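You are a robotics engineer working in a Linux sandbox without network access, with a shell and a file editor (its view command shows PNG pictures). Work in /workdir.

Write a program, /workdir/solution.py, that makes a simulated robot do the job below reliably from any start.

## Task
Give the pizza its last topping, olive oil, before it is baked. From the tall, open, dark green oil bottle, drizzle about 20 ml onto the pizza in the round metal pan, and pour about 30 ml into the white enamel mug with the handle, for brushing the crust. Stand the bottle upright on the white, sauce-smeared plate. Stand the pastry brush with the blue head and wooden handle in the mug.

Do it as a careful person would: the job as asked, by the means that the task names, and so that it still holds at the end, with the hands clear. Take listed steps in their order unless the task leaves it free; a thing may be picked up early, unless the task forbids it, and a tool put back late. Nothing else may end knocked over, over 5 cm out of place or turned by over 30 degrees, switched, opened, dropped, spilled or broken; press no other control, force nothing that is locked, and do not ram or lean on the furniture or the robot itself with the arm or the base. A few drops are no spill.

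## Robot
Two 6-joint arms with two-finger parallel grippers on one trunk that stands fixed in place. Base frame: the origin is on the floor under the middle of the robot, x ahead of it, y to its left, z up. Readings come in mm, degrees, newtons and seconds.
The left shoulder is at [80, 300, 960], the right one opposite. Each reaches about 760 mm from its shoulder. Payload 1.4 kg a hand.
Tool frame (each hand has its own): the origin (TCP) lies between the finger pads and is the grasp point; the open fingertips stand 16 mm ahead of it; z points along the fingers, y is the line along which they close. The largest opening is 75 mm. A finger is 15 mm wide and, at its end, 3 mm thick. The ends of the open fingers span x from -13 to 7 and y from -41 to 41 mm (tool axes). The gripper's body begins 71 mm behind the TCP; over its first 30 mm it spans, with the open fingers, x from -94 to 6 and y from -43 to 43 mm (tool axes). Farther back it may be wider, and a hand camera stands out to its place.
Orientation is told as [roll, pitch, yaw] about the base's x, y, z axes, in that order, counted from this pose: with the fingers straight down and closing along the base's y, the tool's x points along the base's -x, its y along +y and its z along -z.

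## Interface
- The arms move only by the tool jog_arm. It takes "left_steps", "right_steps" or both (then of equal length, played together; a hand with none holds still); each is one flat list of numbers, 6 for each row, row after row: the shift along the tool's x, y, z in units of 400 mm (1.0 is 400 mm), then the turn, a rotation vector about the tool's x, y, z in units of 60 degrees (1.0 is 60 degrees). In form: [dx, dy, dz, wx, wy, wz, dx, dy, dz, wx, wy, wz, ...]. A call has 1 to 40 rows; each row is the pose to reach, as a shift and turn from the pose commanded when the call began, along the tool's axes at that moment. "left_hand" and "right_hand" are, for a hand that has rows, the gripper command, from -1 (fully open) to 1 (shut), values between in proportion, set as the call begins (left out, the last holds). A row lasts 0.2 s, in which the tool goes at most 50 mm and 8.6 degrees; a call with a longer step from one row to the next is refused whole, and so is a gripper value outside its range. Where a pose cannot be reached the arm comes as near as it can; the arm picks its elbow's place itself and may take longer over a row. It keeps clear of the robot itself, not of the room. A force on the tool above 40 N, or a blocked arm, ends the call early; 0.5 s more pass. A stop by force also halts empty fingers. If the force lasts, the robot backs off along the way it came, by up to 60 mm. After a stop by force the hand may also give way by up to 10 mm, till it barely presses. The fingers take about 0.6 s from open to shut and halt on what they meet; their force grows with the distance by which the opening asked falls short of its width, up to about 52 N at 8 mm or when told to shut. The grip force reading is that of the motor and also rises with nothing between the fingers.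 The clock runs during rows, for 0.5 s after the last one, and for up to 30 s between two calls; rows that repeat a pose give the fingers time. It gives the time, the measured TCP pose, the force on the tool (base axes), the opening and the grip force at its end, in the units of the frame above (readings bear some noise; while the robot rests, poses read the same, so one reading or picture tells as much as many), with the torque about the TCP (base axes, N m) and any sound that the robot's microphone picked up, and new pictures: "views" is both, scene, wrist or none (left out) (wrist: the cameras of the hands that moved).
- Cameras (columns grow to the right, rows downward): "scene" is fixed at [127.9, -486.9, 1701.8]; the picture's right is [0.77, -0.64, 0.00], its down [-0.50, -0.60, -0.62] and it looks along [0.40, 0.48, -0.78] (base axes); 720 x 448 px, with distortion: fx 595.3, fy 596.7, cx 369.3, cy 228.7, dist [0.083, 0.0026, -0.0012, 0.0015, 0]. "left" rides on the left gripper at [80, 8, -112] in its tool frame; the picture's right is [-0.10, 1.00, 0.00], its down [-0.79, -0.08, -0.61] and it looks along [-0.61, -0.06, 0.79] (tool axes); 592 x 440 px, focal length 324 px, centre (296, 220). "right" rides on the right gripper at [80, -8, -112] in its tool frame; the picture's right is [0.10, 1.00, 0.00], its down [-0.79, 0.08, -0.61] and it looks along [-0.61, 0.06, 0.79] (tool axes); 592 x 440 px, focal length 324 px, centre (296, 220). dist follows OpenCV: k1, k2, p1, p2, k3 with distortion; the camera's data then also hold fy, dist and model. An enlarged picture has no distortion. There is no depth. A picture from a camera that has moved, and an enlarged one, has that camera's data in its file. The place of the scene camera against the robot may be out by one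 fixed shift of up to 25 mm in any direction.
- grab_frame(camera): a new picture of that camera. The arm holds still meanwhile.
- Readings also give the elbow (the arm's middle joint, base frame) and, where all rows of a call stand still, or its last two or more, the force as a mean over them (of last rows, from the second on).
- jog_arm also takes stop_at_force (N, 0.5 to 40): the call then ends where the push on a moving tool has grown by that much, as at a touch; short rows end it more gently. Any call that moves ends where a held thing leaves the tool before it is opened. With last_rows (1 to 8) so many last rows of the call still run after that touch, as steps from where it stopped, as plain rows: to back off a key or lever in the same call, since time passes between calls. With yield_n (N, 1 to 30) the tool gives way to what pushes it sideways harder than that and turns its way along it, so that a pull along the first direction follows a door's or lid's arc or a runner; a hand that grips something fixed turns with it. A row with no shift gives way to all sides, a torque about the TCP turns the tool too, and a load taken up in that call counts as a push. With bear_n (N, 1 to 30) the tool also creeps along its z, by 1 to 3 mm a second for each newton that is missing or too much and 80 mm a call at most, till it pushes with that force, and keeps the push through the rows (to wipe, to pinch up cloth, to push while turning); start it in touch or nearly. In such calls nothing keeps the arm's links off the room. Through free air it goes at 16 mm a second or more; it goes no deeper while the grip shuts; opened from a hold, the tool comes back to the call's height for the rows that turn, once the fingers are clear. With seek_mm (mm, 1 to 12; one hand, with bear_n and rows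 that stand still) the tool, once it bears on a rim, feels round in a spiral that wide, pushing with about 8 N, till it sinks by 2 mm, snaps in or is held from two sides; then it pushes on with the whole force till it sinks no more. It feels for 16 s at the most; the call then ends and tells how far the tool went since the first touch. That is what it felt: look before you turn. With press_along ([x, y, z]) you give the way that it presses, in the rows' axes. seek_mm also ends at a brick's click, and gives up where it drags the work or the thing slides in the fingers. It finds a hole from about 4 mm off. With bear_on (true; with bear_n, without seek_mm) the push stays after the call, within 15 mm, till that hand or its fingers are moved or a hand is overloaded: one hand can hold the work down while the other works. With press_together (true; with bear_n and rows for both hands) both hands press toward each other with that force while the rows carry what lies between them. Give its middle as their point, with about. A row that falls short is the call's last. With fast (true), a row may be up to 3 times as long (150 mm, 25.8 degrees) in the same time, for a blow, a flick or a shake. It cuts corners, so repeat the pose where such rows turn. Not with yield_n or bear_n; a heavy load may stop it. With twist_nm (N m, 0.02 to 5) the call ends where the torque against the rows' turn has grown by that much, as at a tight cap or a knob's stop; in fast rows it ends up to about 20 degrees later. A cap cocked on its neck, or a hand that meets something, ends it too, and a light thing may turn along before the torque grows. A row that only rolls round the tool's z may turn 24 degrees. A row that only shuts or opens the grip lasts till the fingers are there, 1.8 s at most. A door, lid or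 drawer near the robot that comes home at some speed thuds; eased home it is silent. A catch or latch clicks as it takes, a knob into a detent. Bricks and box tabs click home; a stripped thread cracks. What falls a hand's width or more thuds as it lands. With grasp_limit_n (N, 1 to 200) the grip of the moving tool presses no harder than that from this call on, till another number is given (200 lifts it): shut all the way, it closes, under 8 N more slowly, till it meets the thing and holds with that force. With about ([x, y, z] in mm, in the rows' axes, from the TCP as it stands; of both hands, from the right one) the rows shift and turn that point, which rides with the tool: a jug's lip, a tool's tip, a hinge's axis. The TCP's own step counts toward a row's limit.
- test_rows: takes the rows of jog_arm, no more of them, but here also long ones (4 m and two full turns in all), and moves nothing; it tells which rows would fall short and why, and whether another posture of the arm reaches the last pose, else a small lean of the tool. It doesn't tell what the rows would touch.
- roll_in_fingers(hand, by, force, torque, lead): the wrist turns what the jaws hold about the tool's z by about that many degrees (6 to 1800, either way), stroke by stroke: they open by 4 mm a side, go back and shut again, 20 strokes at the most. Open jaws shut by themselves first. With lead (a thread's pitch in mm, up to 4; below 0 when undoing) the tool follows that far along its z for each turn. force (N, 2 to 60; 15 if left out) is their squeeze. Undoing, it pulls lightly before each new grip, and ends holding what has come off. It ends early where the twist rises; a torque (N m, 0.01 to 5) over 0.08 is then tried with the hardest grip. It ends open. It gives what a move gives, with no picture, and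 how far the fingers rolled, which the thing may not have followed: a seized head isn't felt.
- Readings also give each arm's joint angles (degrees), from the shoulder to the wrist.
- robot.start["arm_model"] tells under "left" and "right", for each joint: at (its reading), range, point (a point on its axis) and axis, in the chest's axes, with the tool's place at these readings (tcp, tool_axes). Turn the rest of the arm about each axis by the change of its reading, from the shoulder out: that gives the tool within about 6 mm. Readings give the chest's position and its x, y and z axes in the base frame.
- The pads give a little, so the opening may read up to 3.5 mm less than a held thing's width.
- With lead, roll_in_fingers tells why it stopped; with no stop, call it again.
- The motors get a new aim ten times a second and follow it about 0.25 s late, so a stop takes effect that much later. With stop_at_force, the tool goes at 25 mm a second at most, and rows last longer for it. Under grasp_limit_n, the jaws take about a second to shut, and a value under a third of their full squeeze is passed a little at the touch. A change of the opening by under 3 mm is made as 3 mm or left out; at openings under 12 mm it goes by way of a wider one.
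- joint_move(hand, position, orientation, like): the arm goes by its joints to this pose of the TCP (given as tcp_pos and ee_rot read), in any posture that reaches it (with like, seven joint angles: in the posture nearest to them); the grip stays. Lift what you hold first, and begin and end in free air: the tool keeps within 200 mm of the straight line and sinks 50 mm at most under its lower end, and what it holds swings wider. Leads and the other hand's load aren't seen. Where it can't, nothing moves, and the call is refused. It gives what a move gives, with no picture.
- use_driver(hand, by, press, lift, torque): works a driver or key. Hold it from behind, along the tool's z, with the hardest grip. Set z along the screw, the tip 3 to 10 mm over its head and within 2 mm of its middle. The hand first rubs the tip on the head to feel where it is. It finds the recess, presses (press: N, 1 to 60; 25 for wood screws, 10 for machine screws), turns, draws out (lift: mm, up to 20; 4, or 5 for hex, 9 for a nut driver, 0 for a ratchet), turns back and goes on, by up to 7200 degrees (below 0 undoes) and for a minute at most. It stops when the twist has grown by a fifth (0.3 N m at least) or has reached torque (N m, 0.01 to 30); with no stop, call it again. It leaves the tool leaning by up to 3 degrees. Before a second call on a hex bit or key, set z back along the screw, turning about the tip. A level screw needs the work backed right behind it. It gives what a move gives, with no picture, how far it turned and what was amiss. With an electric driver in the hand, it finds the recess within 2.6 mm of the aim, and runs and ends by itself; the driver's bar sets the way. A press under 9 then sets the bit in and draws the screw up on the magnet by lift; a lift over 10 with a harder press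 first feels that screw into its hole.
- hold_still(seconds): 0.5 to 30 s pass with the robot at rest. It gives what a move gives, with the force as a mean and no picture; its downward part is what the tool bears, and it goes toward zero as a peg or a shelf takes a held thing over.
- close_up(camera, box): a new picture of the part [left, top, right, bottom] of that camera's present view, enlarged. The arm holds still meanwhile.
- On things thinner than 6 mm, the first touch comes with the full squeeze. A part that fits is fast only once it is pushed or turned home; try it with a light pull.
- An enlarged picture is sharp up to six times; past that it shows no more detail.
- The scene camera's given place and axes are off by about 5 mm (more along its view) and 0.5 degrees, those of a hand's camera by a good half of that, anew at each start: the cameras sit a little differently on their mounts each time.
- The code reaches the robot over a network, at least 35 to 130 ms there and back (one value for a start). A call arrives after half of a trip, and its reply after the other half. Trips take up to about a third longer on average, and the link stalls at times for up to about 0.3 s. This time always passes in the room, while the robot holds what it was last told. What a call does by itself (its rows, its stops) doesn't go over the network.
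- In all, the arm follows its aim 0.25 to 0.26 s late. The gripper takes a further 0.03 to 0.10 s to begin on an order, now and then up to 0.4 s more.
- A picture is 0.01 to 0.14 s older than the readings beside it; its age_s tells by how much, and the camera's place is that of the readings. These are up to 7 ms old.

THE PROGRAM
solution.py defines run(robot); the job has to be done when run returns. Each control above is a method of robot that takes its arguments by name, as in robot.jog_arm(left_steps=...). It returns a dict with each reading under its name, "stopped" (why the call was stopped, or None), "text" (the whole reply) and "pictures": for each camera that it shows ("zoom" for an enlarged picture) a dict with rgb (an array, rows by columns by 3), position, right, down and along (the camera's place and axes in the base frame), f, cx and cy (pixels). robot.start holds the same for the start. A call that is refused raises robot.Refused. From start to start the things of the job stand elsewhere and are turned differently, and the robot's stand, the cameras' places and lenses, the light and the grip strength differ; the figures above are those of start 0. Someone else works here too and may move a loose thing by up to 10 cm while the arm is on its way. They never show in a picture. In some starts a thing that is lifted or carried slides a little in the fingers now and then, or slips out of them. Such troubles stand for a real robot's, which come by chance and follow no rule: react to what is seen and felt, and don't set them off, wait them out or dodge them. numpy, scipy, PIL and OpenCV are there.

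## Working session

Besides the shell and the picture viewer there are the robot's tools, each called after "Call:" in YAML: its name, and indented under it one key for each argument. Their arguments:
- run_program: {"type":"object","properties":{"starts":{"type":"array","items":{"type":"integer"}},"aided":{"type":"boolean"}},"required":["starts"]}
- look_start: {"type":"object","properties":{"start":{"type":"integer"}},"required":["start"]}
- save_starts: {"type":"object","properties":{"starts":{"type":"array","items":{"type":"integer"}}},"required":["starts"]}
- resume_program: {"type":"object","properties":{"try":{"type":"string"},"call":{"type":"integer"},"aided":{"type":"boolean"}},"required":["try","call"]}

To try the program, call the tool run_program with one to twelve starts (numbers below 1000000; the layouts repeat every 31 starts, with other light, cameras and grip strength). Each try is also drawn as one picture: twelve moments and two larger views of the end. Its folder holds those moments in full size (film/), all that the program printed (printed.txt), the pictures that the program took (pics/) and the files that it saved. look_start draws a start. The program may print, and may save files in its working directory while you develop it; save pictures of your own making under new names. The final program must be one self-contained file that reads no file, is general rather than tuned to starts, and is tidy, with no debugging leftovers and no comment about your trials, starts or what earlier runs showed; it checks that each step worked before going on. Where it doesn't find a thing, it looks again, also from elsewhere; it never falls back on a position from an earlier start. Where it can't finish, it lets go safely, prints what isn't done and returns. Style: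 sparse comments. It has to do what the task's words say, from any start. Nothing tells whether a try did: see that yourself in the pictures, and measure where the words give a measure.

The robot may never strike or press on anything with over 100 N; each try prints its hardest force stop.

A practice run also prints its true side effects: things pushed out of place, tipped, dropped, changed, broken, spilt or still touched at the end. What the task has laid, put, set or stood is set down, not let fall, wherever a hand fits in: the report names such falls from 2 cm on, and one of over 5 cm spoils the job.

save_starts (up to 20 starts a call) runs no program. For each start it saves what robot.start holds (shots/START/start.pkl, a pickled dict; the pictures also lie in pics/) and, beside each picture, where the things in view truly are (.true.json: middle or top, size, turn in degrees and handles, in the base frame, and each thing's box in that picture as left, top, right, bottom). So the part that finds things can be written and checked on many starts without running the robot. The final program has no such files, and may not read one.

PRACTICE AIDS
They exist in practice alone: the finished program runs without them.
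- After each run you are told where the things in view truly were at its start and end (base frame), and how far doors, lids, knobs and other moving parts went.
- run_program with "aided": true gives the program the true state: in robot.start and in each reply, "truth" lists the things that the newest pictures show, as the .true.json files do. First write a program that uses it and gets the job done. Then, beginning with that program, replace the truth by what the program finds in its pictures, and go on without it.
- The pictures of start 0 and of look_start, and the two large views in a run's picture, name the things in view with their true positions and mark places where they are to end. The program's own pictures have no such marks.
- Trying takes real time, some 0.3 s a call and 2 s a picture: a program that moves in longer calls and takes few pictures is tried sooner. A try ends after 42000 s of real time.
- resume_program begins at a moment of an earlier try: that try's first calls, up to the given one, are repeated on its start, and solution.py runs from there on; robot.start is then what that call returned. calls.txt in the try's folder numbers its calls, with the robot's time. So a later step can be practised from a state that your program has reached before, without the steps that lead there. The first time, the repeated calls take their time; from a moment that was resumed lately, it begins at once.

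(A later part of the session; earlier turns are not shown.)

```bash
cd /workdir/src; cat find.py moves.py
```

```text
# Rims: radius, height over the table, and the brightness across them from inside to outside.
RIMS = {"pan": (180.6, 44.0, (-0.5, 1.0, -0.5)), "plate": (99.3, 19.0, (1.0, 0.0, -1.0)),
        "mug": (43.0, 78.0, (0.5, -1.0, 0.5))}


def edge_field(log, free, blur):
    """Edge directions as doubled angles, with a strength that saturates."""
    soft = cv2.GaussianBlur(log, (0, 0), max(0.8, blur / 2.0))
    gx, gy = cv2.Sobel(soft, -1, 1, 0) / 8.0, cv2.Sobel(soft, -1, 0, 1) / 8.0
    xx, yy, xy = (gx * gx).mean(2), (gy * gy).mean(2), (gx * gy).mean(2)
    size = np.sqrt(xx + yy) + 1e-6
    weight = cv2.erode(free, np.ones((5, 5))) / (size * (size + 0.03 / max(1.0, blur / 1.6)))
    return cv2.GaussianBlur(np.dstack([(xx - yy) * weight, 2.0 * xy * weight]), (0, 0), blur)


def grid(middle, half, step):
    across = np.arange(-round(half / step), round(half / step) + 1) * step
    return np.dstack(np.meshgrid(middle[0] + across, middle[1] + across))


def spread(view, image, xy, z):
    """The picture laid onto a level grid, and where it was seen."""
    uv = view.project(np.dstack([xy, np.full(xy.shape[:2], z)])).astype(np.float32)
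    return cv2.remap(image, uv, None, cv2.INTER_LINEAR), cv2.remap(view.free, uv, None, cv2.INTER_LINEAR)


def peaks(score, count, apart):
    score, found = score.copy(), []
    for _ in range(count):
        i, j = np.unravel_index(score.argmax(), score.shape)
        found.append((i, j))
        score[max(0, i - apart):i + apart + 1, max(0, j - apart):j + apart + 1] = -9.0
    return found


def ring(centre, radius, count=90):
    turn = np.arange(count) * 2.0 * math.pi / count
    return centre + radius * np.c_[np.cos(turn), np.sin(turn), np.zeros(count)]


def rim_points(name, view, foot, reach):
    """Where a rim shows within reach (mm) of its expected place: ring indices, pixels, normals, count in view."""
    radius, height, profile = RIMS[name]
    uv = view.project(ring(foot + height * UP, radius))
    along = unit(np.roll(uv, -1, 0) - np.roll(uv, 1, 0))
    normal = np.c_[-along[:, 1], along[:, 0]]
    pixel = view.f / np.linalg.norm(foot + height * UP - view.T[:3, 3])
    side, far = int(4 * max(2.0, 2.6 * pixel)), int(4 * max(2.0, reach * pixel))
    offsets = np.arange(-far - side, far + side + 1) / 4.0
    grey = cv2.GaussianBlur(view.log.mean(2), (0, 0), max(0.6, side / 16.0))
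    across = sample(grey, uv[:, None] + normal[:, None] * offsets[:, None])
    answer = sum(w * across[:, k * side:k * side + 2 * far + 1] for k, w in enumerate(profile))
    best, seen = answer.argmax(1), sample(view.free, uv) > 0.99
    good = seen & (answer.max(1) > 0.07) & (best > 0) & (best < 2 * far)
    return np.flatnonzero(good), (uv + normal * offsets[best + side, None])[good], normal[good], seen.sum()


def rim_misses(name, view, foot, points):
    """Pixel misses, and their derivative by the camera's turn and shift and by the foot point."""
    radius, height, _ = RIMS[name]
    rim, normal = ring(foot + height * UP, radius)[points[0]], points[2]
    uv, away = view.project(rim), rim - view.T[:3, 3]
    pull = np.c_[normal * view.f, -(normal * (uv - view.centre)).sum(1)] @ view.T[:3, :3].T / (away @ view.T[:3, 2:3])
    return ((uv - points[1]) * normal).sum(1), np.c_[np.cross(pull, away), -pull, pull]


def fit_rim(name, views, foot, loose):
    """The fitted foot point and the share of the visible rim that agrees with it."""
    level, share = foot[2], 0.0
    for reach in (8.0, 6.0, 4.0):
        marks = [(view, rim_points(name, view, foot, reach)) for view in views]
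        if sum(len(points[0]) for _, points in marks) < 20:
            return foot, 0.0
        for _ in range(4):
            rows = [np.c_[rim_misses(name, view, foot, points)] * np.linalg.norm(foot - view.T[:3, 3]) / view.f
                    for view, points in marks]
            miss, J = np.vstack(rows)[:, 0], np.vstack(rows)[:, 7:]
            weighted = J.T / (1.0 + (4.0 * miss / reach) ** 2)
            foot = foot - np.linalg.solve(weighted @ J + np.diag([0.01, 0.01, loose**-2]),
                                          weighted @ miss + UP * (foot[2] - level) / loose**2)
        share = (abs(miss) < 1.5).sum() / (sum(points[3] for _, points in marks) + 10.0)
    return foot, share


def rim_candidates(name, views, middle, half, count):
    radius, height, _ = RIMS[name]
    xy = grid(middle, half + radius, 3.0)
    field, seen = 0.0, 0.0
    for view in views:
        log, free = spread(view, view.log, xy, middle[2] + height)
        field, seen = field + edge_field(log, free, 1.2), seen + free
    x, y = grid((0.0, 0.0), radius + 6.0, 3.0).transpose(2, 0, 1)
    r = np.hypot(x, y) + 1e-6
    band = np.exp(-((r - radius) / 3.0) ** 2)
    band /= band.sum()
    blend = lambda image, kernel: cv2.filter2D(np.ascontiguousarray(image), -1, kernel, borderType=cv2.BORDER_CONSTANT)
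    score = blend(field[..., 0], band * (x * x - y * y) / r**2) + blend(field[..., 1], band * 2 * x * y / r**2)
    score /= blend(seen, band) + 0.25 * math.sqrt(len(views))
    score[abs(xy - middle[:2]).max(2) > half] = -9.0
    return [(np.array([*xy[i, j], middle[2]]), score[i, j]) for i, j in peaks(score, count, 6)]


# The bottle's sections: height, outer half-width, squareness. Its labels are on the -y and +y faces.
SECTIONS = np.array([[0, 29, 4.8], [4, 31, 4.8], [192, 31, 4.8], [202, 28.5, 3.6], [215, 20.5, 2.4], [228, 13.6, 2],
                     [288, 13.6, 2]])
TALL, WALL, BOTTOM = 288.0, 3.0, 8.0
LABELS = ((-1.0, 25.5, (89.0, 165.0), (20.0, 165.0)), (1.0, 22.0, (37.0, 144.5), (37.0, 144.5)))


def section(z, inset=0.0, count=72):
    half, power = (np.interp(z, SECTIONS[:, 0], column) for column in SECTIONS.T[1:])
    way = ring(np.zeros(3), 1.0, count)
    return way * (half - inset) / (abs(way) ** power).sum(1, keepdims=True) ** (1.0 / power) + z * UP


def face_at(x):
    return 31.0 * (1.0 - abs(x / 31.0) ** 4.8) ** (1 / 4.8)


def shell(heights, inset):
    """Points, normals and upward tangents of the glass, section by section."""
    points = np.array([section(z, inset) for z in heights])
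    up = unit(np.array([section(z + 1.0, inset) - section(z - 1.0, inset) for z in heights]))
    return points, unit(np.cross(np.roll(points, -1, 1) - np.roll(points, 1, 1), up)), up


SHELLS = shell(np.arange(10.0, 284.0, 7.0), 0.0), shell(np.arange(14.0, 190.0, 10.0), WALL)


def bottle_edges(eye):
    """Points and directions of the edges that show from the eye, all in the bottle's frame."""
    parts = []
    for points, normals, up in SHELLS:
        facing, rows = abs((normals * unit(eye - points)).sum(2)), np.arange(len(points))
        left = np.cross(eye, points)[..., 2] > 0.0
        for side in (left, ~left):
            pick = np.where(side, facing, 9.0).argmin(1)
            parts.append(np.c_[points[rows, pick], up[rows, pick]][facing[rows, pick] < 0.15])
    for z, count in ((1.5, 36), (TALL, 12)):
        loop = section(z, count=count)
        loop = np.c_[loop, unit(np.roll(loop, -1, 0) - np.roll(loop, 1, 0))]
        parts.append(loop[(loop[:, :2] @ eye[:2] > 0.0) | (z == TALL)])
    for side, half, levels, (low, high) in LABELS:
        if side * eye[1] - 31.0 > 0.2 * abs(eye[0]):
            parts.append([[x, side * face_at(x), z, 1, 0, 0] for z in levels for x in np.linspace(4.0 - half, half - 4.0, 12)])
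            parts.append([[x, side * face_at(x), z, 0, 0, 1] for x in (-half, half) for z in np.linspace(low + 4, high - 4, 14)])
    return np.hsplit(np.vstack(parts), 2)


def edge_votes(view, points, ways, blur):
    """How well the picture's edges follow the given ones (blur in pixels), and which of them are in view."""
    if blur not in view.fields:
        view.fields[blur] = np.dstack([edge_field(view.log, view.free, blur), view.free])
    uv = view.project(points)
    x, y = np.moveaxis(unit(view.project(points + ways) - uv), -1, 0)
    field = sample(view.fields[blur], uv)
    return field[..., 0] * (y * y - x * x) - field[..., 1] * 2.0 * x * y, field[..., 2]


def bottle_score(views, B, blur, shifts=np.zeros((1, 3))):
    """Mean edge agreement of the bottle at pose B, for each shift; blur in mm."""
    votes, seen = 0.0, 40.0
    for view in views:
        points, ways = bottle_edges(apply(inv(B), view.T[:3, 3]))
        pixels = blur * view.f / np.linalg.norm(apply(B, 140.0 * UP) - view.T[:3, 3])
        pixels = 1.5 ** max(0, round(math.log(pixels, 1.5)))
        vote, free = edge_votes(view, apply(B, points) + shifts[:, None], ways @ B[:3, :3].T, pixels)
        votes, seen = votes + vote.sum(1), seen + free.sum(1)
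    return votes / seen


def climb(score, steps, rounds=4):
    """The offsets from zero, found by a shrinking pattern search, at which the score is highest."""
    x, best = np.zeros(len(steps)), score(np.zeros(len(steps)))
    for size in 0.5 ** np.arange(rounds):
        for _ in range(8):
            before = x
            for step in np.diag(steps) * size:
                for trial in (x + step, x - step):
                    value = score(trial)
                    if value > best:
                        x, best = trial, value
                        break
            if x is before:
                break
            value = score(2.0 * x - before)
            if value > best:
                x, best = 2.0 * x - before, value
    return x, best


def standing(x):
    return pose(rz(x[3]), x[:3])


def fit_bottle(views, B, reach=0.0, turns=(0.0,)):
    """The pose and score of a standing bottle near B."""
    views = [view for view in views if sample(view.free, view.project(apply(B, np.outer([20, 80, 140, 200], UP)))).any()]
    if not views:
        return B, 0.0
    shifts = np.c_[grid((0.0, 0.0), reach, 3.0).reshape(-1, 2), np.zeros((2 * round(reach / 3.0) + 1) ** 2)]
    scores = np.array([bottle_score(views, B @ standing([0, 0, 0, turn]), 2.5, shifts) for turn in turns])
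    fits = []
    for k in np.argsort(-scores.max(1))[:3]:
        C = shifted(shifts[scores[k].argmax()]) @ B @ standing([0, 0, 0, turns[k]])
        for blur in (2.5, 1.0):
            held = lambda x: 0.002 * (C[2, 3] + x[2] - B[2, 3]) ** 2
            x, score = climb(lambda x: bottle_score(views, C @ standing(x), blur)[0] - held(x), [blur, blur, 1.0, 2 * blur], 3)
            C = C @ standing(x)
        fits.append((C, score))
    return max(fits, key=lambda fit: fit[1])


def tint(view, table, weights, low, high):
    """A 0..1 map of one colour contrast, counted from the table's own colour."""
    contrast = cv2.GaussianBlur(view.log, (0, 0), 0.7) @ np.float32(weights)
    patch, free = spread(view, contrast, grid((560.0, 60.0), 500.0, 10.0), table)
    bright = spread(view, view.log.min(2), grid((560.0, 60.0), 500.0, 10.0), table)[0][free > 0.99]
    neutral = np.median(patch[free > 0.99][bright >= np.median(bright)]) if len(bright) > 30 else 0.0
    return np.clip((contrast - np.clip(neutral, -0.15, 0.15) - low) / (high - low), 0.0, 1.0).astype(np.float32)


def find_bottle(views, middle, half):
    xy, green, seen = grid(middle, half, 5.0), 0.0, 3.0
    for view in views:
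        image = tint(view, middle[2], (-0.6, 1.0, -0.4), 0.06, 0.16)
        for z in (25.0, 60.0, 100.0, 140.0, 180.0, 210.0):
            value, free = spread(view, image, xy, middle[2] + z)
            green, seen = green + value * free, seen + free
    score = cv2.GaussianBlur(green / seen, (0, 0), 3.0)
    places = [(i, j) for i, j in peaks(score, 3, 8) if score[i, j] > 0.7 * score.max()]
    fits = [fit_bottle(views, shifted([*xy[i, j], middle[2]]), 27.0, np.arange(0.0, 360.0, 12.0)) for i, j in places]
    return max(fits, key=lambda fit: fit[1]) if fits else (shifted(middle), 0.0)


def brush_masks(u, v):
    """Weights for wood and for blue at places along and across the brush; its head is at +u."""
    box = lambda low, high, half: (np.clip(np.minimum(u - low, high - u) / 3.0 + 0.5, 0, 1)
                                   * np.clip((half - abs(v)) / 3.0 + 0.5, 0, 1))
    masks = []
    for low, high, half in ((-102.0, 44.0, 9.0), (44.0, 103.0, 18.0)):
        inner, outer = box(low, high, half), box(low - 10.0, high + 10.0, half + 12.0)
        masks.append(inner / inner.sum() - (outer - inner) / (outer - inner).sum())
    return masks


def brush_tints(view, table):
    wood = tint(view, table, (1, 0, -1), 0.15, 0.35) * (1.0 - tint(view, table, (1, -1, 0), 0.45, 0.6))
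    return np.dstack([wood, tint(view, table, (0, -1, 1), 0.18, 0.33)]) - 0.5


def find_brush(views, middle, half, near=None):
    """The pose of a lying brush and its score. If it is known to lie near a pose, a part of it will do."""
    z, maps = middle[2] + 6.0, [brush_tints(view, middle[2]) for view in views]

    def mosaic(xy):
        total, seen = 0.0, 0.02
        for view, image in zip(views, maps):
            value, free = spread(view, image, xy, z)
            weight = free * (400.0 / np.linalg.norm(np.dstack([xy, np.full(free.shape, z)]) - view.T[:3, 3], axis=2)) ** 2
            total, seen = total + value * weight[..., None], seen + weight
        return (total / seen[..., None]).astype(np.float32), seen > 0.1

    xy, best = grid(middle, half + 110.0, 4.0), (-1.0, middle[:2], 0.0)
    image, kernel = mosaic(xy)[0], grid((0.0, 0.0), 120.0, 4.0)
    for yaw in np.arange(0.0, 360.0, 6.0) if near is None else heading_of(near[:, 0]) + np.arange(-12.0, 13.0, 6.0):
        masks = brush_masks(*(kernel @ rz(yaw)[:2, :2]).transpose(2, 0, 1))
        wood, blue = (cv2.filter2D(image[..., k].copy(), -1, masks[k], borderType=cv2.BORDER_CONSTANT) for k in (0, 1))
        score = np.maximum(wood, 0.0) * (0.4 + np.maximum(blue, 0.0)) * (abs(xy - middle[:2]).max(2) <= half)
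        if score.max() > best[0]:
            best = (score.max(), xy.reshape(-1, 2)[score.argmax()], yaw)
    B, xy = standing([*best[1], z, best[2]]), grid(best[1], 135.0, 1.5)
    image, seen = mosaic(xy)
    moved = lambda x: B @ standing([x[0], x[1], 0.0, x[2]])
    masks_at = lambda C: np.dstack(brush_masks(*((xy - C[:2, 3]) @ C[:2, :2]).transpose(2, 0, 1)))
    x, score = climb(lambda x: (image * masks_at(moved(x))).sum(), [3.0, 2.0, 2.0])
    in_view = 0.5 * abs(masks_at(moved(x)))[seen].sum()
    return moved(x), score / max(in_view, 1.7 if near is None else 0.6)


def brush_score(view, table, K, lowest):
    """How well wood and blue show, above the lowest height, where a raised brush at the pose K would have them."""
    if "brush" not in view.fields:
        view.fields["brush"] = brush_tints(view, table) * view.free[..., None]
    u, v = np.meshgrid(np.arange(-112.0, 114.0, 3.0), np.arange(-30.0, 31.0, 2.0))
    side = unit(np.cross(K[:3, 0], K[:3, 3] - view.T[:3, 3]))
    points = K[:3, 3] + u[..., None] * K[:3, 0] + v[..., None] * side * (0.5 + 0.5 * abs(side @ K[:3, 1]))
    return (sample(view.fields["brush"], view.project(points)) * np.dstack(brush_masks(u, v)))[points[..., 2] > lowest].sum()


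def fit_held_brush(view, table, K, grip):
    """The pose, near K, of a brush that may have turned and slid between the fingers; None if it is not seen."""
    moved = lambda x: K @ grip @ pose(ry(x[0]), np.zeros(3)) @ inv(grip) @ shifted(x[1:])
    score = lambda x: brush_score(view, table, moved(x), table) - abs(x) @ [0.008, 0.006, 0.008, 0.008]
    starts = np.array(list(itertools.product(range(-40, 41, 4), range(-32, 33, 8), (-4, 0, 4), [0])), float)
    start = max(starts, key=score)
    step, value = climb(lambda x: score(start + x), [2.0, 4.0, 3.0, 3.0], 3)
    return moved(start + step) if value > 0.2 else None


def clutter_map(views, middle, half):
    """A function that gives 0 for places on the bare table and up to 1 elsewhere."""
    xy, layers = grid(middle, half, 5.0), []
    for view in views:
        log, free = spread(view, cv2.GaussianBlur(view.log, (0, 0), 1.0), xy, middle[2])
        near = np.linalg.norm(xy - view.T[:2, 3], axis=2) < 2.5 * (view.T[2, 3] - middle[2])
        seen = near & (cv2.erode(free, np.ones((3, 3))) > 0.99)
        if seen.sum() > 500:
            odd = log - np.median(log[seen & (log.min(2) >= np.median(log.min(2)[seen]))], axis=0)
            edges = np.linalg.norm(cv2.morphologyEx(log, cv2.MORPH_GRADIENT, np.ones((3, 3))), axis=2)
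            layers.append(np.where(seen, np.minimum(1.0, edges + np.ptp(odd, axis=2) + 0.15 * abs(odd.mean(2))), np.nan))
    bare = 1.0 - np.ma.median(np.ma.masked_invalid(layers), axis=0).filled(1.0).astype(np.float32)
    return lambda points: 1.0 - sample(bare, (points[..., :2] - xy[0, 0]) / 5.0)


GRIP_HEIGHT, NECK_HEIGHT, CARRY = 135.0, 255.0, 20.0
BOTTLE_BALLS = np.array([[0, 0, z, 39] for z in (36, 75, 115, 155, 190)] + [[0, 0, 238, 16], [0, 0, 274, 16]], float)
BRUSH_BALLS = np.array([[u, 0, 0, 18 if u > 40 else 12] for u in range(-92, 100, 22)], float)
BRUSH_TIP, BRUSH_GAP, PLATE_WELL = (103.0, 0.0, 0.0), 44.0, 9.0
# Where the lip goes: how far short of the vessel's middle, and how far to each side.
STROKES = {"pan": ((-45.0, 70.0), (-20.0, 70.0), (0.0, 70.0), (25.0, 70.0), (50.0, 70.0), (70.0, 65.0), (90.0, 50.0)),
           "mug": ((0.0, 0.0),)}


@contextlib.contextmanager
def holding(arm, inside, shape, weight, centre=0.0):
    """Plan as if the arm held a thing whose pose in the tool's frame is inside."""
    before = arm.weight, arm.centre, arm.held
    arm.hold(inside, shape, weight, centre)
    try:
        yield
    finally:
        arm.weight, arm.centre, arm.held = before


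def ease(space, poses, enough=-99.0):
    """How comfortably the arm passes these tool poses: 1 is ample, under 0 is impossible."""
    least, before = 9.0, None
    for T in poses:
        q, room = space.arm.solve(T)
        least = min(least, room / 12.0)
        if least > max(0.0, enough):
            least = min(least, (space.room(q) - 2.0) / 25.0, (84.0 - abs(q[4] - 90.0)) / 15.0)
        if least <= max(0.0, enough) or (before is not None and abs(q - before).max() > 60.0):
            return -1.0
        before = q
    return least


def choose(options):
    """The best of (cost, rate, result), where rate(enough) gives the ease; as (worth, result) or None."""
    best = None
    for cost, rate, result in sorted(options, key=lambda option: option[0]):
        enough = best[0] + cost if best else 0.0
        if enough >= 1.0:
            break
        value = min(1.0, rate(enough))
        if value > max(0.0, enough):
            best = (value - cost, result)
    return best


def worth(choice):
    return choice[0] if choice else -1.0


def steps_at(T, steps):
    return [T @ step for step in steps]


def side_grip(pitch):
    return pose(ry(pitch) @ FLANGE, [0.0, 0.0, GRIP_HEIGHT])


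def way_in(grip, back):
    """Steps from above and behind a bottle to its grip; x is the way of approach."""
    return [shifted(by) @ grip for by in ([-back, 0, 70.0], [-62.0, 0, 5.0], [-30.0, 0, 0], [0, 0, 0])]


def grasp_options(space, B, grip):
    for quarter, back in itertools.product(range(4), (100.0, 66.0)):
        face = standing([0, 0, 0, 90.0 * quarter])
        steps = steps_at(face, way_in(grip, back))
        yield (100.0 - back) / 150.0, functools.partial(ease, space, steps_at(B, steps)), (steps, face)


def landing(space, stand, inside, steps):
    """The rate and the tool poses for setting a held thing down at this pose, and for leaving back along the steps."""
    down = [stand @ shifted([-0.4 * height, 0.0, height]) @ inv(inside) for height in (100.0, 58.0, 0.0)]
    out = [stand @ step @ inv(inside @ steps[-1]) for step in steps]

    def rate(enough):
        with holding(space.arm, inside, NOTHING, 0.0):
            value = ease(space, out, enough)
        return min(value, ease(space, down[:2], enough), space.arm.solve(down[-1])[1] / 12.0) if value > 0.0 else value

    return rate, (down, out)


def plate_options(space, plate, inside):
    """Ways to stand the held bottle on the plate."""
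    outward = unit((plate - shoulder_of(space.arm.hand)) * [1, 1, 0])
    for short, turn, back in itertools.product(np.arange(0.0, 29.0, 4.0), range(-70, 71, 10), (100.0, 66.0)):
        stand = standing([*(plate + PLATE_WELL * UP - short * outward), heading_of(outward) + turn])
        yield short / 40.0 + abs(turn) / 400.0 + (100.0 - back) / 200.0, *landing(space, stand, inside, way_in(inv(inside), back))


class Tipping:
    """Poses of a bottle that tips toward heading, with its lip over the spot at the tilt where oil starts."""

    def __init__(self, hand, spot, sweep, heading, spin, onset):
        self.hand, self.spot, self.sweep, self.heading, self.spin, self.onset = hand, spot, sweep, heading, spin, onset

    def turn(self, tilt):
        return rz(self.heading) @ ry(tilt) @ rz(self.spin)

    def at(self, tilt, across):
        """Across (-1 to 1) turns about the shoulder, so that a stroke leaves the tilt alone."""
        pivot = self.spot + 12.0 * UP - self.turn(self.onset) @ UP * (TALL - GRIP_HEIGHT)
        raised = 105.0 * max(0.0, 1.0 - (tilt / (self.onset - 6.0)) ** 2)
        shoulder = shoulder_of(self.hand)
        swing = rz(math.degrees(self.sweep * across / np.linalg.norm((self.spot - shoulder)[:2])))
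        B = pose(self.turn(tilt), pivot + raised * UP - self.turn(tilt) @ UP * GRIP_HEIGHT)
        return pose(swing, shoulder - swing @ shoulder) @ B

    def stages(self):
        """From upright to the deepest tilt, across, and back."""
        stages = [(part, -1.0) for part in (0.0, 0.25, 0.5, 0.75, 0.92, 1.08)]
        stages += [(1.08, 1.0), (0.75, 1.0), (0.4, 0.5), (0.0, 0.0)] * bool(self.sweep)
        return [(part * self.onset, across) for part, across in stages]


def tipping_options(space, name, foot, inside, onset, wish=0.0, like=None):
    """Ways to pour onto the pizza or into the mug: best toward the other arm, like an earlier way, and wish mm short of the middle."""
    hand = space.arm.hand
    out = unit((foot - shoulder_of(hand)) * [1, 1, 0])
    for (short, sweep), height, side, turn, skew in itertools.product(
            STROKES[name], (125.0, 140.0, 160.0), (-90.0, 90.0), range(-60, 61, 12), (0.0, 8.0, 15.0, 30.0)):
        tip = Tipping(hand, foot - short * out + height * UP, sweep, heading_of(out) + turn - side, side * (1.0 - skew / 90.0), onset)
        rate = lambda enough, tip=tip: ease(space, (tip.at(*stage) @ inv(inside) for stage in tip.stages()[::-1]), enough)
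        cost = abs(short - wish) / 300.0 + (height - 125.0) / 250.0 + skew / 60.0 + abs(turn) / 1000.0 + 0.3 * (side * SIDE[hand] > 0.0)
        yield cost + (min(0.3, angle(tip.turn(90.0), like.turn(90.0)) / 40.0) if like else 0.0), rate, tip


def neck_grips():
    for heading, pitch in itertools.product(range(0, 360, 15), (70.0, 55.0, 40.0, 25.0, 10.0)):
        grip = pose(rz(heading) @ ry(pitch) @ FLANGE, NECK_HEIGHT * UP)
        yield (70.0 - pitch) / 400.0, [grip @ shifted(-back * UP) for back in (100.0, 60.0, 0.0)]


def brush_grips(places, leans, rolls):
    """Steps, in the brush's frame, to grips on its handle that have the fingertips at the table."""
    for along, lean, roll, flip in itertools.product(places, leans, rolls, (0.0, 180.0)):
        R = rx(roll) @ ry(lean) @ rz(flip) @ DOWN
        tips = np.array([[-9.0, 0.0, 16.0], [4.0, 0.0, 16.0]]) @ R.T
        grip = pose(R, [along, 0.0, 8.0 * abs(math.sin(math.radians(roll))) - 6.0] - tips[tips[:, 2].argmin()])
        steps = [shifted(0.5 * back * (UP - R[:, 2])) @ grip for back in (100.0, 40.0, 0.0)]
        yield abs(along - places[0]) / 200.0 + abs(lean) / 180.0 + abs(roll) / 35.0, steps


def carry_options(space, start, goal, grips):
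    """Ways to take a thing at start, carry it just off the table and leave it at goal."""
    turn = rotvec(start[:3, :3].T @ goal[:3, :3])
    way = [pose(start[:3, :3] @ turned(turn * t), start[:3, 3] * (1 - t) + goal[:3, 3] * t) for t in np.linspace(0, 1, 4)]
    for cost, steps in grips:
        poses = [start @ steps[0], *(shifted(rise * UP) @ T @ steps[-1] for T in way for rise in (0.0, CARRY)), goal @ steps[0]]
        yield cost, functools.partial(ease, space, poses), steps


def mug_way(mug, heading, lean):
    """Brush poses on the way into the mug, the last one leaning on its rim."""
    R, out = rz(heading) @ ry(90.0 - lean), rz(heading)[:, 0]
    last = 76.0 * math.tan(math.radians(lean)) - 32.0
    return [pose(R, mug + side * out + rise * UP - 103.0 * R[:, 0]) for side, rise in ((0.0, 135.0), (0.3 * last, 80.0), (last, 8.0))]


def brush_in_mug(view, mug):
    poses = [mug_way(mug, heading, lean)[-1] for heading in range(0, 360, 5) for lean in (30.0, 34.0, 38.0, 42.0)]
    return max(brush_score(view, mug[2], K, mug[2] + 85.0) for K in poses) > 0.2


def mug_options(space, mug, inside):
    for heading, lean in itertools.product(range(0, 360, 10), (24.0, 30.0, 36.0)):
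        poses = [K @ inv(inside) for K in mug_way(mug, heading, lean)]
        poses.append(shifted(25.0 * UP) @ poses[-1] @ shifted([0.0, 0.0, -60.0]))
        yield (lean - 24.0) / 40.0, functools.partial(ease, space, poses), (poses, None)


def viewpoints(space, target, rise, far, headings=None, hidden=(), seed=0):
    """Joint angles from which the camera sees the target past the hidden spheres, best first.

    rise, far and headings, each as (wished, tolerance), tell where the camera lies from the target."""
    arm, random, count = space.arm, np.random.default_rng(seed), 6000
    spans = [random.normal(0.0, 1.3, count).clip(-3.0, 3.0) for _ in range(3)]
    up, reach = np.radians(rise[0] + rise[1] * spans[0]), far[0] + far[1] * spans[1]
    round_ = np.radians(random.choice(headings[0], count) + headings[1] * spans[2] if headings else random.uniform(0.0, 360.0, count))
    ways = np.c_[np.cos(up) * np.cos(round_), np.cos(up) * np.sin(round_), np.sin(up)]
    pixels = np.c_[random.uniform(-110.0, 110.0, count), random.uniform(85.0, 115.0, count) - HEIGHT / 2, np.full(count, FOCAL)]
    hidden = np.reshape(hidden, (-1, 4))
    along = np.clip(ways @ (hidden[:, :3] - target).T, 0.0, reach[:, None])
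    clear = np.linalg.norm(target + along[..., None] * ways[:, None] - hidden[:, :3], axis=2) > hidden[:, 3]
    frame = lambda ahead, top: np.array([ahead, unit(np.cross(top, ahead)), np.cross(ahead, unit(np.cross(top, ahead)))]).T
    for k in np.argsort(spans[0] ** 2 + spans[1] ** 2 + spans[2] ** 2 * bool(headings) + (pixels[:, 0] / 150.0) ** 2):
        if not clear[k].all():
            continue
        seen = frame(arm.mount[:3, :3] @ unit(pixels[k]), np.array([-1.0, 0.0, 0.0]))
        for roll in (0.0, -30.0, 30.0, -60.0, 60.0, -90.0, 90.0):
            R = frame(-ways[k], UP) @ rx(roll) @ seen.T
            T = pose(R, target + reach[k] * ways[k] - R @ arm.mount[:3, 3])
            q, room = arm.solve(T)
            if room > 3.0 and abs(q[4] - 90.0) < 72.0 and space.room(q) > 28.0:
                yield q
                break
```

```bash
cd /workdir/src; cat oil.py bench.py carry.py
```

```text
CELLS = np.array([[x, y, z] for z in np.arange(BOTTOM + 1.0, TALL, 2.0)
                  for half, power in [[np.interp(z, SECTIONS[:, 0], column) for column in SECTIONS.T[1:]]]
                  for x in np.arange(-29.0, 30.0, 2.0) for y in np.arange(-29.0, 30.0, 2.0)
                  if abs(x) ** power + abs(y) ** power < (half - WALL) ** power])
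MOUTH = 10.0
BLURS = (2.0, 0.9, 0.4)


def volume_under(up, height):
    """Millilitres in the bottle below a level plane; up is the vertical in the bottle's frame."""
    return 0.008 * np.clip((height - CELLS @ up) / 2.0 + 0.5, 0.0, 1.0).sum()


def onset_tilt(volume, spin):
    """The tilt at which this much oil reaches the lip."""
    tilts = np.arange(100.0, 45.0, -1.0)
    ups = [(ry(tilt) @ rz(spin))[2] for tilt in tilts]
    return float(np.interp(volume, [volume_under(up, TALL * up[2] - MOUTH * math.hypot(*up[:2])) for up in ups], tilts))


class Print:
    """The label as it was first seen. By it the bottle is found again to a fraction of a millimetre."""

    def __init__(self, view, B):
        eye, self.parts = apply(inv(B), view.T[:3, 3]), {}
        for blur, step in zip(BLURS, (2.5, 1.3, 0.8)):
            points = np.array([[x, side * face_at(x), z] for side, half, _, (low, high) in LABELS if side * eye[1] > 0.0
                               for x in np.arange(1.0 - half, half, step) for z in np.arange(low, high + 2.0, step)])
            tone, free = self.detail(view, B, points, blur).T
            self.parts[blur] = points[free > 0.99], tone[free > 0.99]

    @staticmethod
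    def detail(view, B, points, blur, shifts=0.0):
        if ("print", blur) not in view.fields:
            grey, pixels = view.log.mean(2), blur * view.f / np.linalg.norm(apply(B, 130.0 * UP) - view.T[:3, 3])
            tone = cv2.GaussianBlur(grey, (0, 0), pixels) - cv2.GaussianBlur(grey, (0, 0), 2.5 * pixels)
            view.fields["print", blur] = np.dstack([np.tanh(6.0 * tone), cv2.erode(view.free, np.ones((9, 9)))])
        return sample(view.fields["print", blur], view.project(apply(B, points) + shifts))

    def score(self, views, B, blur, shifts=np.zeros((1, 3))):
        points, first = self.parts[blur]
        tone, free = np.moveaxis(self.detail(views[-1], B, points, blur, shifts[:, None]), -1, 0)
        return (tone * free) @ first / np.sqrt(((tone**2 * free).sum(1) + 1.0) * (free @ first**2 + 0.1 * first @ first))


def fit_held(score, views, B, labels, drop, loose):
    """The pose and score of a held bottle near B, whose y is the fingers' closing line: it slides and turns about that.

    It is sought up to drop mm lower; if loose, also a little along y and spun about its own axis."""
    moved = lambda x: B @ shifted(GRIP_HEIGHT * UP + x[:3]) @ pose(turned(x[3:]), np.zeros(3)) @ shifted(-GRIP_HEIGHT * UP)
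    slides = np.array(list(itertools.product(range(-12, 13, 3), (0, -3, 3) if loose else [0], range(-drop, 10, 3))), float)
    starts, leeway = [], [3.0, 0.7, 6.0] if loose else [0.7, 0.7, 1.5]
    for turn, spin in itertools.product(np.arange(-12.0, 13.0, 3.0), (0.0, -7.0, 7.0) if loose else [0.0]):
        values = score(views, moved(np.array([0, 0, 0, 0, turn, spin])) @ labels, BLURS[0], slides @ B[:3, :3].T)
        values -= 0.001 * (np.linalg.norm(slides, axis=1) + 2.0 * abs(turn) + abs(spin))
        starts.append((values.max(), np.r_[slides[values.argmax()], 0.0, turn, spin]))
    ray = unit(apply(inv(B), views[-1].T[:3, 3]) - GRIP_HEIGHT * UP)
    fits, ways = [], np.vstack([np.diag([1.0, 1.0, 1.0, 0.3, 0.5, 1.0]), np.r_[2.0 * ray, 0.0, 0.0, 0.0]])
    for _, x in sorted(starts, key=lambda start: -start[0])[:3]:
        for blur in BLURS:
            def agreement(step):
                y = x + step @ ways
                return score(views, moved(y) @ labels, blur)[0] - 0.004 * ((y[[1, 3, 5]] / leeway) ** 2).sum()
            step, value = climb(agreement, [blur] * len(ways), 4)
            x = x + step @ ways
        fits.append((moved(x), value))
    return max(fits, key=lambda fit: fit[1])


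def oil_level(view, B, levels):
    """The level at which a bright line on the near wall parts brown oil from its bluer surface; None if that is in doubt."""
    eye, up = apply(inv(B), view.T[:3, 3]), B[2, :3]
    rings = np.array([section(z, WALL, 180) for z in levels])
    rings[..., 2] -= rings[..., :2] @ up[:2] / up[2]
    normals = unit(np.cross(np.roll(rings, -1, 1) - np.roll(rings, 1, 1), UP))
    open_ = (normals * unit((eye - rings) * [1, 1, 0])).sum(2) > 0.3
    glass = rings + unit(eye - rings) * 1.4 * WALL
    for side, half, _, (_, top) in LABELS:
        open_ &= (side * glass[..., 1] < 0.0) | (abs(glass[..., 0]) > half + 1.5) | (glass[..., 2] > top + 4.0)
    open_ &= sample(view.free, view.project(apply(B, rings))) > 0.99
    tones = cv2.GaussianBlur(view.log, (0, 0), max(0.6, 0.2 * view.f / np.linalg.norm(eye - GRIP_HEIGHT * UP)))
    oil, below, on, above, top = (sample(tones, view.project(apply(B, rings + rise * UP))) for rise in (-1.8, -1.0, 0.0, 1.0, 2.6))
    mean = lambda values: (values * open_).sum(1) / (open_.sum(1) + 10.0)
    line = mean(np.clip((on - np.maximum(below, above)) @ [10.0, 2.0, 0.0], 0.0, 1.0))
    line -= np.median(line)
    score = line * (0.5 + mean(np.clip((top - oil) @ [-12.0, 6.0, 6.0], -0.4, 1.0)))
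    apart = abs(levels - levels[score.argmax()])
    level = float(np.average(levels, weights=np.maximum(line, 0.0) ** 2 * (apart < 0.9) + 1e-12))
    return level if score.max() > max(0.07, 2.4 * score[apart > 1.1].max()) else None


HIGH, LOW = 80.0, 38.0
MIDDLE, HALF = (560.0, 100.0), 620.0
THINGS = ("pan", "plate", "mug", "bottle", "brush")
POSTS = (("pan", 185.0, 46.0), ("plate", 101.0, 20.0), ("mug", 46.0, 80.0), ("mug", 78.0, 70.0),
         ("bottle", 39.0, 205.0), ("bottle", 16.0, 290.0))
# For each thing: the height to look at, and the camera's wished rise and distance.
SIGHTS = {"pan": (44.0, (50.0, 12.0), (480.0, 60.0)), "plate": (15.0, (45.0, 12.0), (400.0, 70.0)),
          "mug": (85.0, (50.0, 12.0), (340.0, 60.0)), "bottle": (140.0, (22.0, 9.0), (450.0, 50.0)),
          "brush": (5.0, (60.0, 12.0), (380.0, 60.0))}


class Bench:
    """Both arms, and the poses of the things that stand on the table."""

    def __init__(self, robot):
        self.arms = [Arm(robot, hand) for hand in SIDE]
        self.table, self.at, self.clutter, self.lost, self.mishaps = None, {}, None, False, 0

    def other(self, arm):
        return self.arms[arm is self.arms[0]]

    def space(self, arm, busy=()):
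        """Free air, beside the other arm as it is and as it will be (busy)."""
        other = self.other(arm)
        return Space(arm, self.table + HIGH, self.posts(), other, [other.aim, *busy], None)

    def low_space(self, arm, without=None, gap=None):
        return Space(arm, self.table + LOW, self.posts(without), self.other(arm), [], gap)

    def posts(self, without=None):
        return np.array([[*self.at[name][:2, 3], radius, self.table + top] for name, radius, top in POSTS
                         if name in self.at and name != without])

    def travel(self, arm, goal, make_room=True):
        """Go through free air to these joint angles; a held bottle stays upright."""
        if abs(arm.aim - goal).max() < 0.1:
            return
        other, loaded = self.other(arm), arm.weight > 2.0
        axis = unit(arm.held[-1, :3] - arm.held[0, :3]) if loaded else None
        upright = lambda q: not loaded or fk(arm.hand, q)[2, :3] @ axis > 0.93
        path = self.space(arm).route(arm.aim, goal, allowed=upright)
        if path is None and make_room and not len(other.held):
            self.travel(other, REST, False)
            path = self.space(arm).route(arm.aim, goal, allowed=upright)
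        if path is None:
            raise Failure(f"no free way for the {arm.hand} arm")
        arm.follow(path, speed=0.7 if loaded else 1.0, rest=1)

    def watch(self, eye, target, rise, far, headings=None, busy=(), seed=0):
        """Bring a camera to see the target, clear of the joint angles (busy) that the other arm will have."""
        other = self.other(eye)
        hidden = [sphere for q in busy or [other.aim] for sphere in other.spheres(q)
                  if np.linalg.norm(sphere[:3] - target) > sphere[3] + 25.0]
        if "bottle" in self.at and np.linalg.norm((self.at["bottle"][:3, 3] - target)[:2]) > 60.0:
            hidden += list(np.c_[apply(self.at["bottle"], BOTTLE_BALLS[:, :3]), BOTTLE_BALLS[:, 3] + 20.0])
        found = viewpoints(self.space(eye, busy), target, rise, far, headings, hidden, seed + 10 * self.mishaps)
        for q in itertools.islice(found, 0, 12, 3):
            path = self.space(eye).route(eye.aim, q)
            if path:
                eye.follow(path, rest=1)
                return True
        return False

    def meet(self, arm, goals, *view):
        """Bring the arm to the first of its goals; tells whether the other one's camera has the view for all of them."""
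        eye = self.other(arm)
        watching = self.watch(eye, *view, goals)
        if not watching:
            self.travel(eye, REST)
        before = eye.aim
        self.travel(arm, goals[0])
        return (watching and eye.aim is before) or self.watch(eye, *view, goals)

    def picture(self, eye, target, zoom=1.0, of_load=False):
        """A view without the other arm and, unless that is what is looked at, its load."""
        view, other = eye.look(target, zoom), self.other(eye)
        view.hide(other.spheres(other.aim)[len(other.held) * of_load:], apply(inv(view.T), target)[2])
        return view

    def sight(self, name):
        return np.array([*self.at[name][:2, 3], self.table + SIGHTS[name][0]])

    def recognise(self, name, views, half, middle=None):
        """The thing's pose within half (mm) of the middle, or else of its last place; None if it is not seen."""
        middle = np.array([*(self.at[name][:2, 3] if middle is None else middle), self.table])
        near = half < 30.0
        if name == "brush":
            found, score = find_brush(views, middle, half, self.at[name] if near else None)
            return found if score > (0.55 if near else 0.33) else None
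        if name == "bottle":
            found, score = fit_bottle(views, self.at[name], half, (-8.0, 0.0, 8.0)) if near else find_bottle(views, middle, half)
            return found if score > 0.28 else None
        feet = [foot for foot, _ in rim_candidates(name, views, middle, half, 3)] + [middle] * near
        foot, share = max((fit_rim(name, views, foot, 0.5) for foot in feet), key=lambda fit: fit[1])
        return shifted(foot) if share > 0.42 else None

    def round_of_views(self, arms, poses, go):
        views = []
        for arm, q in itertools.product(arms, poses):
            go(arm, q)
            views.append(arm.look())
        return views

    def survey(self):
        """Look over the table, calibrate both arms on what they see and find the things."""
        for arm in self.arms:
            rise(arm, 1085.0)
        for arm in sorted(self.arms, key=lambda arm: -abs(arm.told[1, 3])):
            arm.follow([REST])
        views = []
        for poses in (SURVEY, SURVEY_AGAIN):
            views += self.round_of_views(self.arms, poses, lambda arm, q: arm.follow([q], rest=1))
            self.table = calibrate(self.arms, views, MIDDLE, HALF)
            for arm in self.arms:
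                arm.aim = arm.joints()
            found = {name: self.recognise(name, views, HALF, MIDDLE) for name in THINGS}
            self.at = {name: T for name, T in found.items() if T is not None}
            if len(self.at) == len(THINGS):
                self.clutter = clutter_map(views, np.array([*MIDDLE, self.table]), HALF)
                return
        raise Failure("did not find the " + ", ".join(name for name in THINGS if name not in self.at))

    def locate(self, name):
        """Find a thing anew near its last place, from more and more sides."""
        views, target = [], self.sight(name)
        eyes = sorted((arm for arm in self.arms if not len(arm.held)), key=lambda arm: np.linalg.norm(shoulder_of(arm.hand) - target))
        _, up, far = SIGHTS[name]
        for n in range(6):
            eye = eyes[n % len(eyes)]
            wish = ([n * 137.0], 45.0) if views else None
            if self.watch(eye, target, up, (far[0] + 30.0 + 15.0 * n, far[1]), wish, seed=n):
                views.append(self.picture(eye, target))
                found = self.recognise(name, views[-3:], 140.0 + 30.0 * n) if len(views) > (name == "bottle") else None
                if found is not None:
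                    self.at[name] = found
                    return
        raise Failure(f"lost sight of the {name}")

    def still_there(self, name, eyes, planned):
        """Look again and keep what is seen; tells whether a plan made for that pose still holds."""
        found = self.recognise(name, [self.picture(eye, self.sight(name)) for eye in eyes], 12.0)
        if found is not None:
            self.at[name] = found
        self.lost = found is None
        return not self.lost and np.linalg.norm((found - planned)[:2, 3]) < 16.0 and angle(found, planned) < 12.0

    def reach(self, arm, name, steps, gap):
        """Go through the steps (tool poses in the thing's frame), looking before each; False if the thing has moved."""
        planned, other = self.at[name], self.other(arm)
        goals = [arm.solve(planned @ step)[0] for step in steps]
        if name == "bottle":
            sides = [heading_of((planned @ steps[-1])[:, 2]) + turn for turn in (-75.0, 75.0)]
            self.travel(arm, REST)
            eyes = [arm] + [other] * self.meet(arm, goals, self.sight(name), *SIGHTS[name][1:], (sides, 25.0))
        else:
            self.travel(other, REST)
            self.travel(arm, goals[0])
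            eyes = [arm]
        for k, step in enumerate(steps[1:]):
            if not self.still_there(name, eyes, planned) or arm.solve(self.at[name] @ steps[-1])[1] < -3.0:
                self.withdraw(arm, [planned @ back for back in steps[:k + 1]])
                if self.lost:
                    self.locate(name)
                return False
            if gap < 75.0 and k == len(steps) - 2:
                arm.open(gap)
            arm.glide(self.at[name] @ step, speed=0.4)
            if name == "bottle" or k < len(steps) - 2:
                arm.settle()
        return True

    def withdraw(self, arm, poses):
        """Back along the poses from the last to the first, keeping the offset that the tool has from the last."""
        offset = arm.pose_at(arm.aim) @ inv(poses[-1])
        if len(poses) > 1:
            arm.follow([arm.solve(offset @ T)[0] for T in poses[-2::-1]], speed=0.5)
        if arm.gap < 70.0 and not len(arm.held):
            arm.open(75.0)


# For what is carried: its spheres, its weight and the height of its centre; the fingers' opening beside it; its outline.
LOADS = {"bottle": (BOTTLE_BALLS, 8.9, 108.0), "brush": (BRUSH_BALLS, 0.0, 0.0)}
OPENINGS = {"bottle": 75.0, "brush": BRUSH_GAP}
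OUTLINES = {"bottle": np.vstack([ring(np.zeros(3), 16.0 * k, 6 * k + 1) for k in range(4)]),
            "brush": np.array([[u, v, 0.0] for u in range(-110, 111, 10) for v in range(-24, 25, 12)])}


class Carrier(Bench):
    """Takes, carries and sets down one thing at a time."""

    def __init__(self, robot):
        super().__init__(robot)
        self.holder, self.load, self.missing = None, None, None
        # The load's pose in the tool, where it came from, the steps to its grip, and its true frame in the one used for these.
        self.inside, self.home, self.steps, self.frame = None, None, None, None

    @staticmethod
    def touch_down(arm, T):
        """Sink from this pose till the fingertips stand on the table, and again once they are nearly shut."""
        depths = iter(np.arange(8.0, 45.0, 6.0))
        for width in (BRUSH_GAP, 26.0):
            if width < arm.gap - 3.0:
                arm.open(width)
            for depth in depths:
                before = arm.tool()[2, 3]
                arm.glide(shifted(-depth * UP) @ T, speed=0.2, ease=2)
                if before - arm.tool()[2, 3] < 2.0 and arm.miss()[2] < -9.0:
                    break

    def pick(self, arm, name, steps, widths, face=np.eye(4)):
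        """Go in through the steps and shut the fingers; True if they hold the thing."""
        if not self.reach(arm, name, steps, OPENINGS[name]):
            return False
        if name == "brush":
            self.touch_down(arm, self.at[name] @ steps[-1])
        arm.open(0.0, rows=6)
        if not widths[0] < arm.gap < widths[1]:
            arm.open(OPENINGS[name])
            self.withdraw(arm, steps_at(self.at[name], steps))
            self.locate(name)
            return False
        self.holder, self.load, self.home, self.frame = arm, name, self.at.pop(name) @ face, inv(face)
        self.steps = steps_at(self.frame, steps)
        self.inside = inv(self.steps[-1])
        arm.hold(self.inside, *LOADS[name])
        return True

    def lift(self, by):
        arm = self.holder
        arm.aim = arm.joints()
        arm.glide(shifted(by * UP) @ arm.pose_at(arm.aim), speed=0.25, ease=6)
        if self.load == "bottle":
            arm.weigh()

    def set_down(self, out):
        """Lower the load to the last of these tool poses, hand its weight over, let go and leave along them."""
        arm, T = self.holder, out[-1]
        arm.glide(shifted(CARRY * UP) @ T, speed=0.3)
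        arm.settle()
        arm.glide(shifted(-4.0 * UP) @ T, speed=0.2)
        if arm.weight:
            arm.weight *= 0.4
            arm.follow([arm.aim], ease=6, rest=2)
        sunk = T[2, 3] - arm.tool()[2, 3]
        if sunk > 25.0:
            arm.weight /= 0.4
            arm.glide(shifted(90.0 * UP) @ T, speed=0.4)
            raise Failure(f"found nothing under the {self.load}")
        self.at[self.load], self.holder = T @ self.inside @ self.frame, None
        arm.unload()
        arm.glide(shifted(-sunk * UP) @ T, speed=0.2, ease=6)
        arm.settle(tries=2)
        arm.open(OPENINGS[self.load], rows=5)
        self.withdraw(arm, out)

    def free_places(self, name, start, moves):
        """(cost, pose) of places for a thing, by the clutter under its outline where it did not lie at the start."""
        outline, posts = OUTLINES[name], self.posts(name)[:, :3]
        if name == "bottle":
            posts = np.vstack([posts, np.c_[apply(self.at["brush"], BRUSH_BALLS[:, :3])[:, :2], BRUSH_BALLS[:, 3]]])
        for dx, dy, turn in moves:
            goal = shifted([dx, dy, 0.0]) @ start @ standing([0, 0, 0, turn])
            points = apply(goal, outline)
            new = np.linalg.norm(points[:, None] - apply(start, outline), axis=2).min(1) > 8.0
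            room = np.linalg.norm(points[:, None, :2] - posts[:, :2], axis=2) - posts[:, 2]
            if (room.min(1) > np.where(new, 0.0, -14.0)).all():
                yield 1.5 * (self.clutter(points) * new).mean() + math.hypot(dx, dy) / 500.0 + abs(turn) / 600.0, goal

    def shift(self, name, moves, grips, widths, benefit):
        """Move a thing that lies badly for its use to a better place; False if there is none."""
        start, options = self.at[name], []
        places = list(self.free_places(name, start, moves))
        for arm in self.arms:
            space = self.low_space(arm, name, OPENINGS[name] if name == "brush" else None)
            usable = [(cost, steps) for cost, steps in grips if ease(space, steps_at(start, steps)) > 0.0]
            for cost, goal in places if usable else ():
                carry = functools.cache(functools.partial(lambda *what: choose(carry_options(*what)), space, start, goal, usable))
                rate = lambda enough, carry=carry, goal=goal: min(worth(carry()), benefit(goal)) if worth(carry()) > enough else -1.0
                options.append((cost, rate, (arm, carry, goal)))
        best = choose(options)
        if best:
            arm, carry, goal = best[1]
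            if self.pick(arm, name, carry()[1], widths):
                self.lift(CARRY)
                self.set_down(steps_at(goal, self.steps))
        return bool(best)

    def put_back(self):
        """Leave the load where it was taken, or near there if something has come in the way."""
        arm = self.holder
        for name in list(self.at):
            if np.linalg.norm((self.at[name] - self.home)[:2, 3]) < (335.0 if name == "pan" else 240.0):
                self.locate(name)
        space = self.low_space(arm, None, OPENINGS[self.load] if self.load == "brush" else None)
        moves = itertools.product(range(-90, 91, 30), range(-120, 121, 30), range(-40, 41, 20))
        options = [(cost, *landing(space, stand, self.inside, self.steps))
                   for cost, stand in self.free_places(self.load, self.home, moves)]
        best = choose(options)
        if not best and self.load == "bottle":
            best = choose(plate_options(space, self.at["plate"][:3, 3], self.inside))
        if not best:
            raise Failure(f"no free place for the {self.load}")
        down, out = best[1]
        self.travel(self.other(arm), REST)
        self.travel(arm, arm.solve(down[0])[0])
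        arm.glide(down[1], speed=0.4)
        self.set_down(out)

    def hover(self, name, plan):
        """Bring the load to the first of the tool poses that plan() chooses, with the other camera on the vessel.

        Gives the vessel's pose for which the choice was made, and the choice."""
        arm = self.holder
        for _ in range(4):
            planned, best = self.at[name], plan()
            if not best:
                raise Failure(f"the {name} is out of reach")
            poses = best[1][0]
            sides = [heading_of(poses[0][:, 1]) + turn for turn in (0.0, 180.0)]
            goals = [arm.solve(T)[0] for T in poses]
            if not any(self.meet(arm, goals, self.sight(name), *view) for view in (
                    (*SIGHTS[name][1:], (sides, 40.0)), ((45.0, 14.0), (480.0, 90.0), None))):
                raise Failure(f"no view of the {name}")
            if self.still_there(name, [self.other(arm)], planned):
                return planned, best[1]
            if self.lost:
                self.locate(name)
        raise Failure(f"the {name} does not stay in its place")

    def back_off(self, arm):
        """Leave the things on the table: upward with a load, else back along the fingers."""
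        T, (back, up) = arm.pose_at(arm.aim), (0.0, 100.0) if arm is self.holder else (80.0, 25.0)
        if arm.spheres(arm.aim)[:, 2].min() < self.table + 200.0 or self.space(arm).room(arm.aim) < 0.0:
            paths = (arm.line(T, shifted(part * up * UP) @ T @ shifted(-part * back * UP)) for part in (1.0, 0.6, 0.3))
            arm.follow(next(filter(None, paths), [arm.aim]), speed=0.4)

    def rest(self):
        for arm in sorted(self.arms, key=lambda arm: -arm.told[2, 3]):
            self.travel(arm, REST)

    def recover(self):
        """After a mishap: empty the hands safely, rest the arms and find again what was lost."""
        self.mishaps += 1
        if self.table is None:
            return
        if self.holder:
            arm = self.holder
            now = arm.tool() @ self.inside
            below = standing([*now[:2, 3], self.home[2, 3], heading_of(now[:, 0])])
            if arm.gap < EMPTY:
                self.at[self.load], self.missing, self.holder = below, self.load, None
                arm.unload()
                arm.follow([arm.aim], ease=4)
            elif now[2, 3] < self.table + 40.0:
                self.set_down(landing(None, below, self.inside, self.steps)[1][1])
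            else:
                self.back_off(arm)
                self.put_back()
        for arm in self.arms:
            arm.open(min(75.0, arm.gap + BRUSH_GAP))
            self.back_off(arm)
            arm.open(75.0)
        self.rest()
        if self.missing:
            self.locate(self.missing)
            self.missing = None
```

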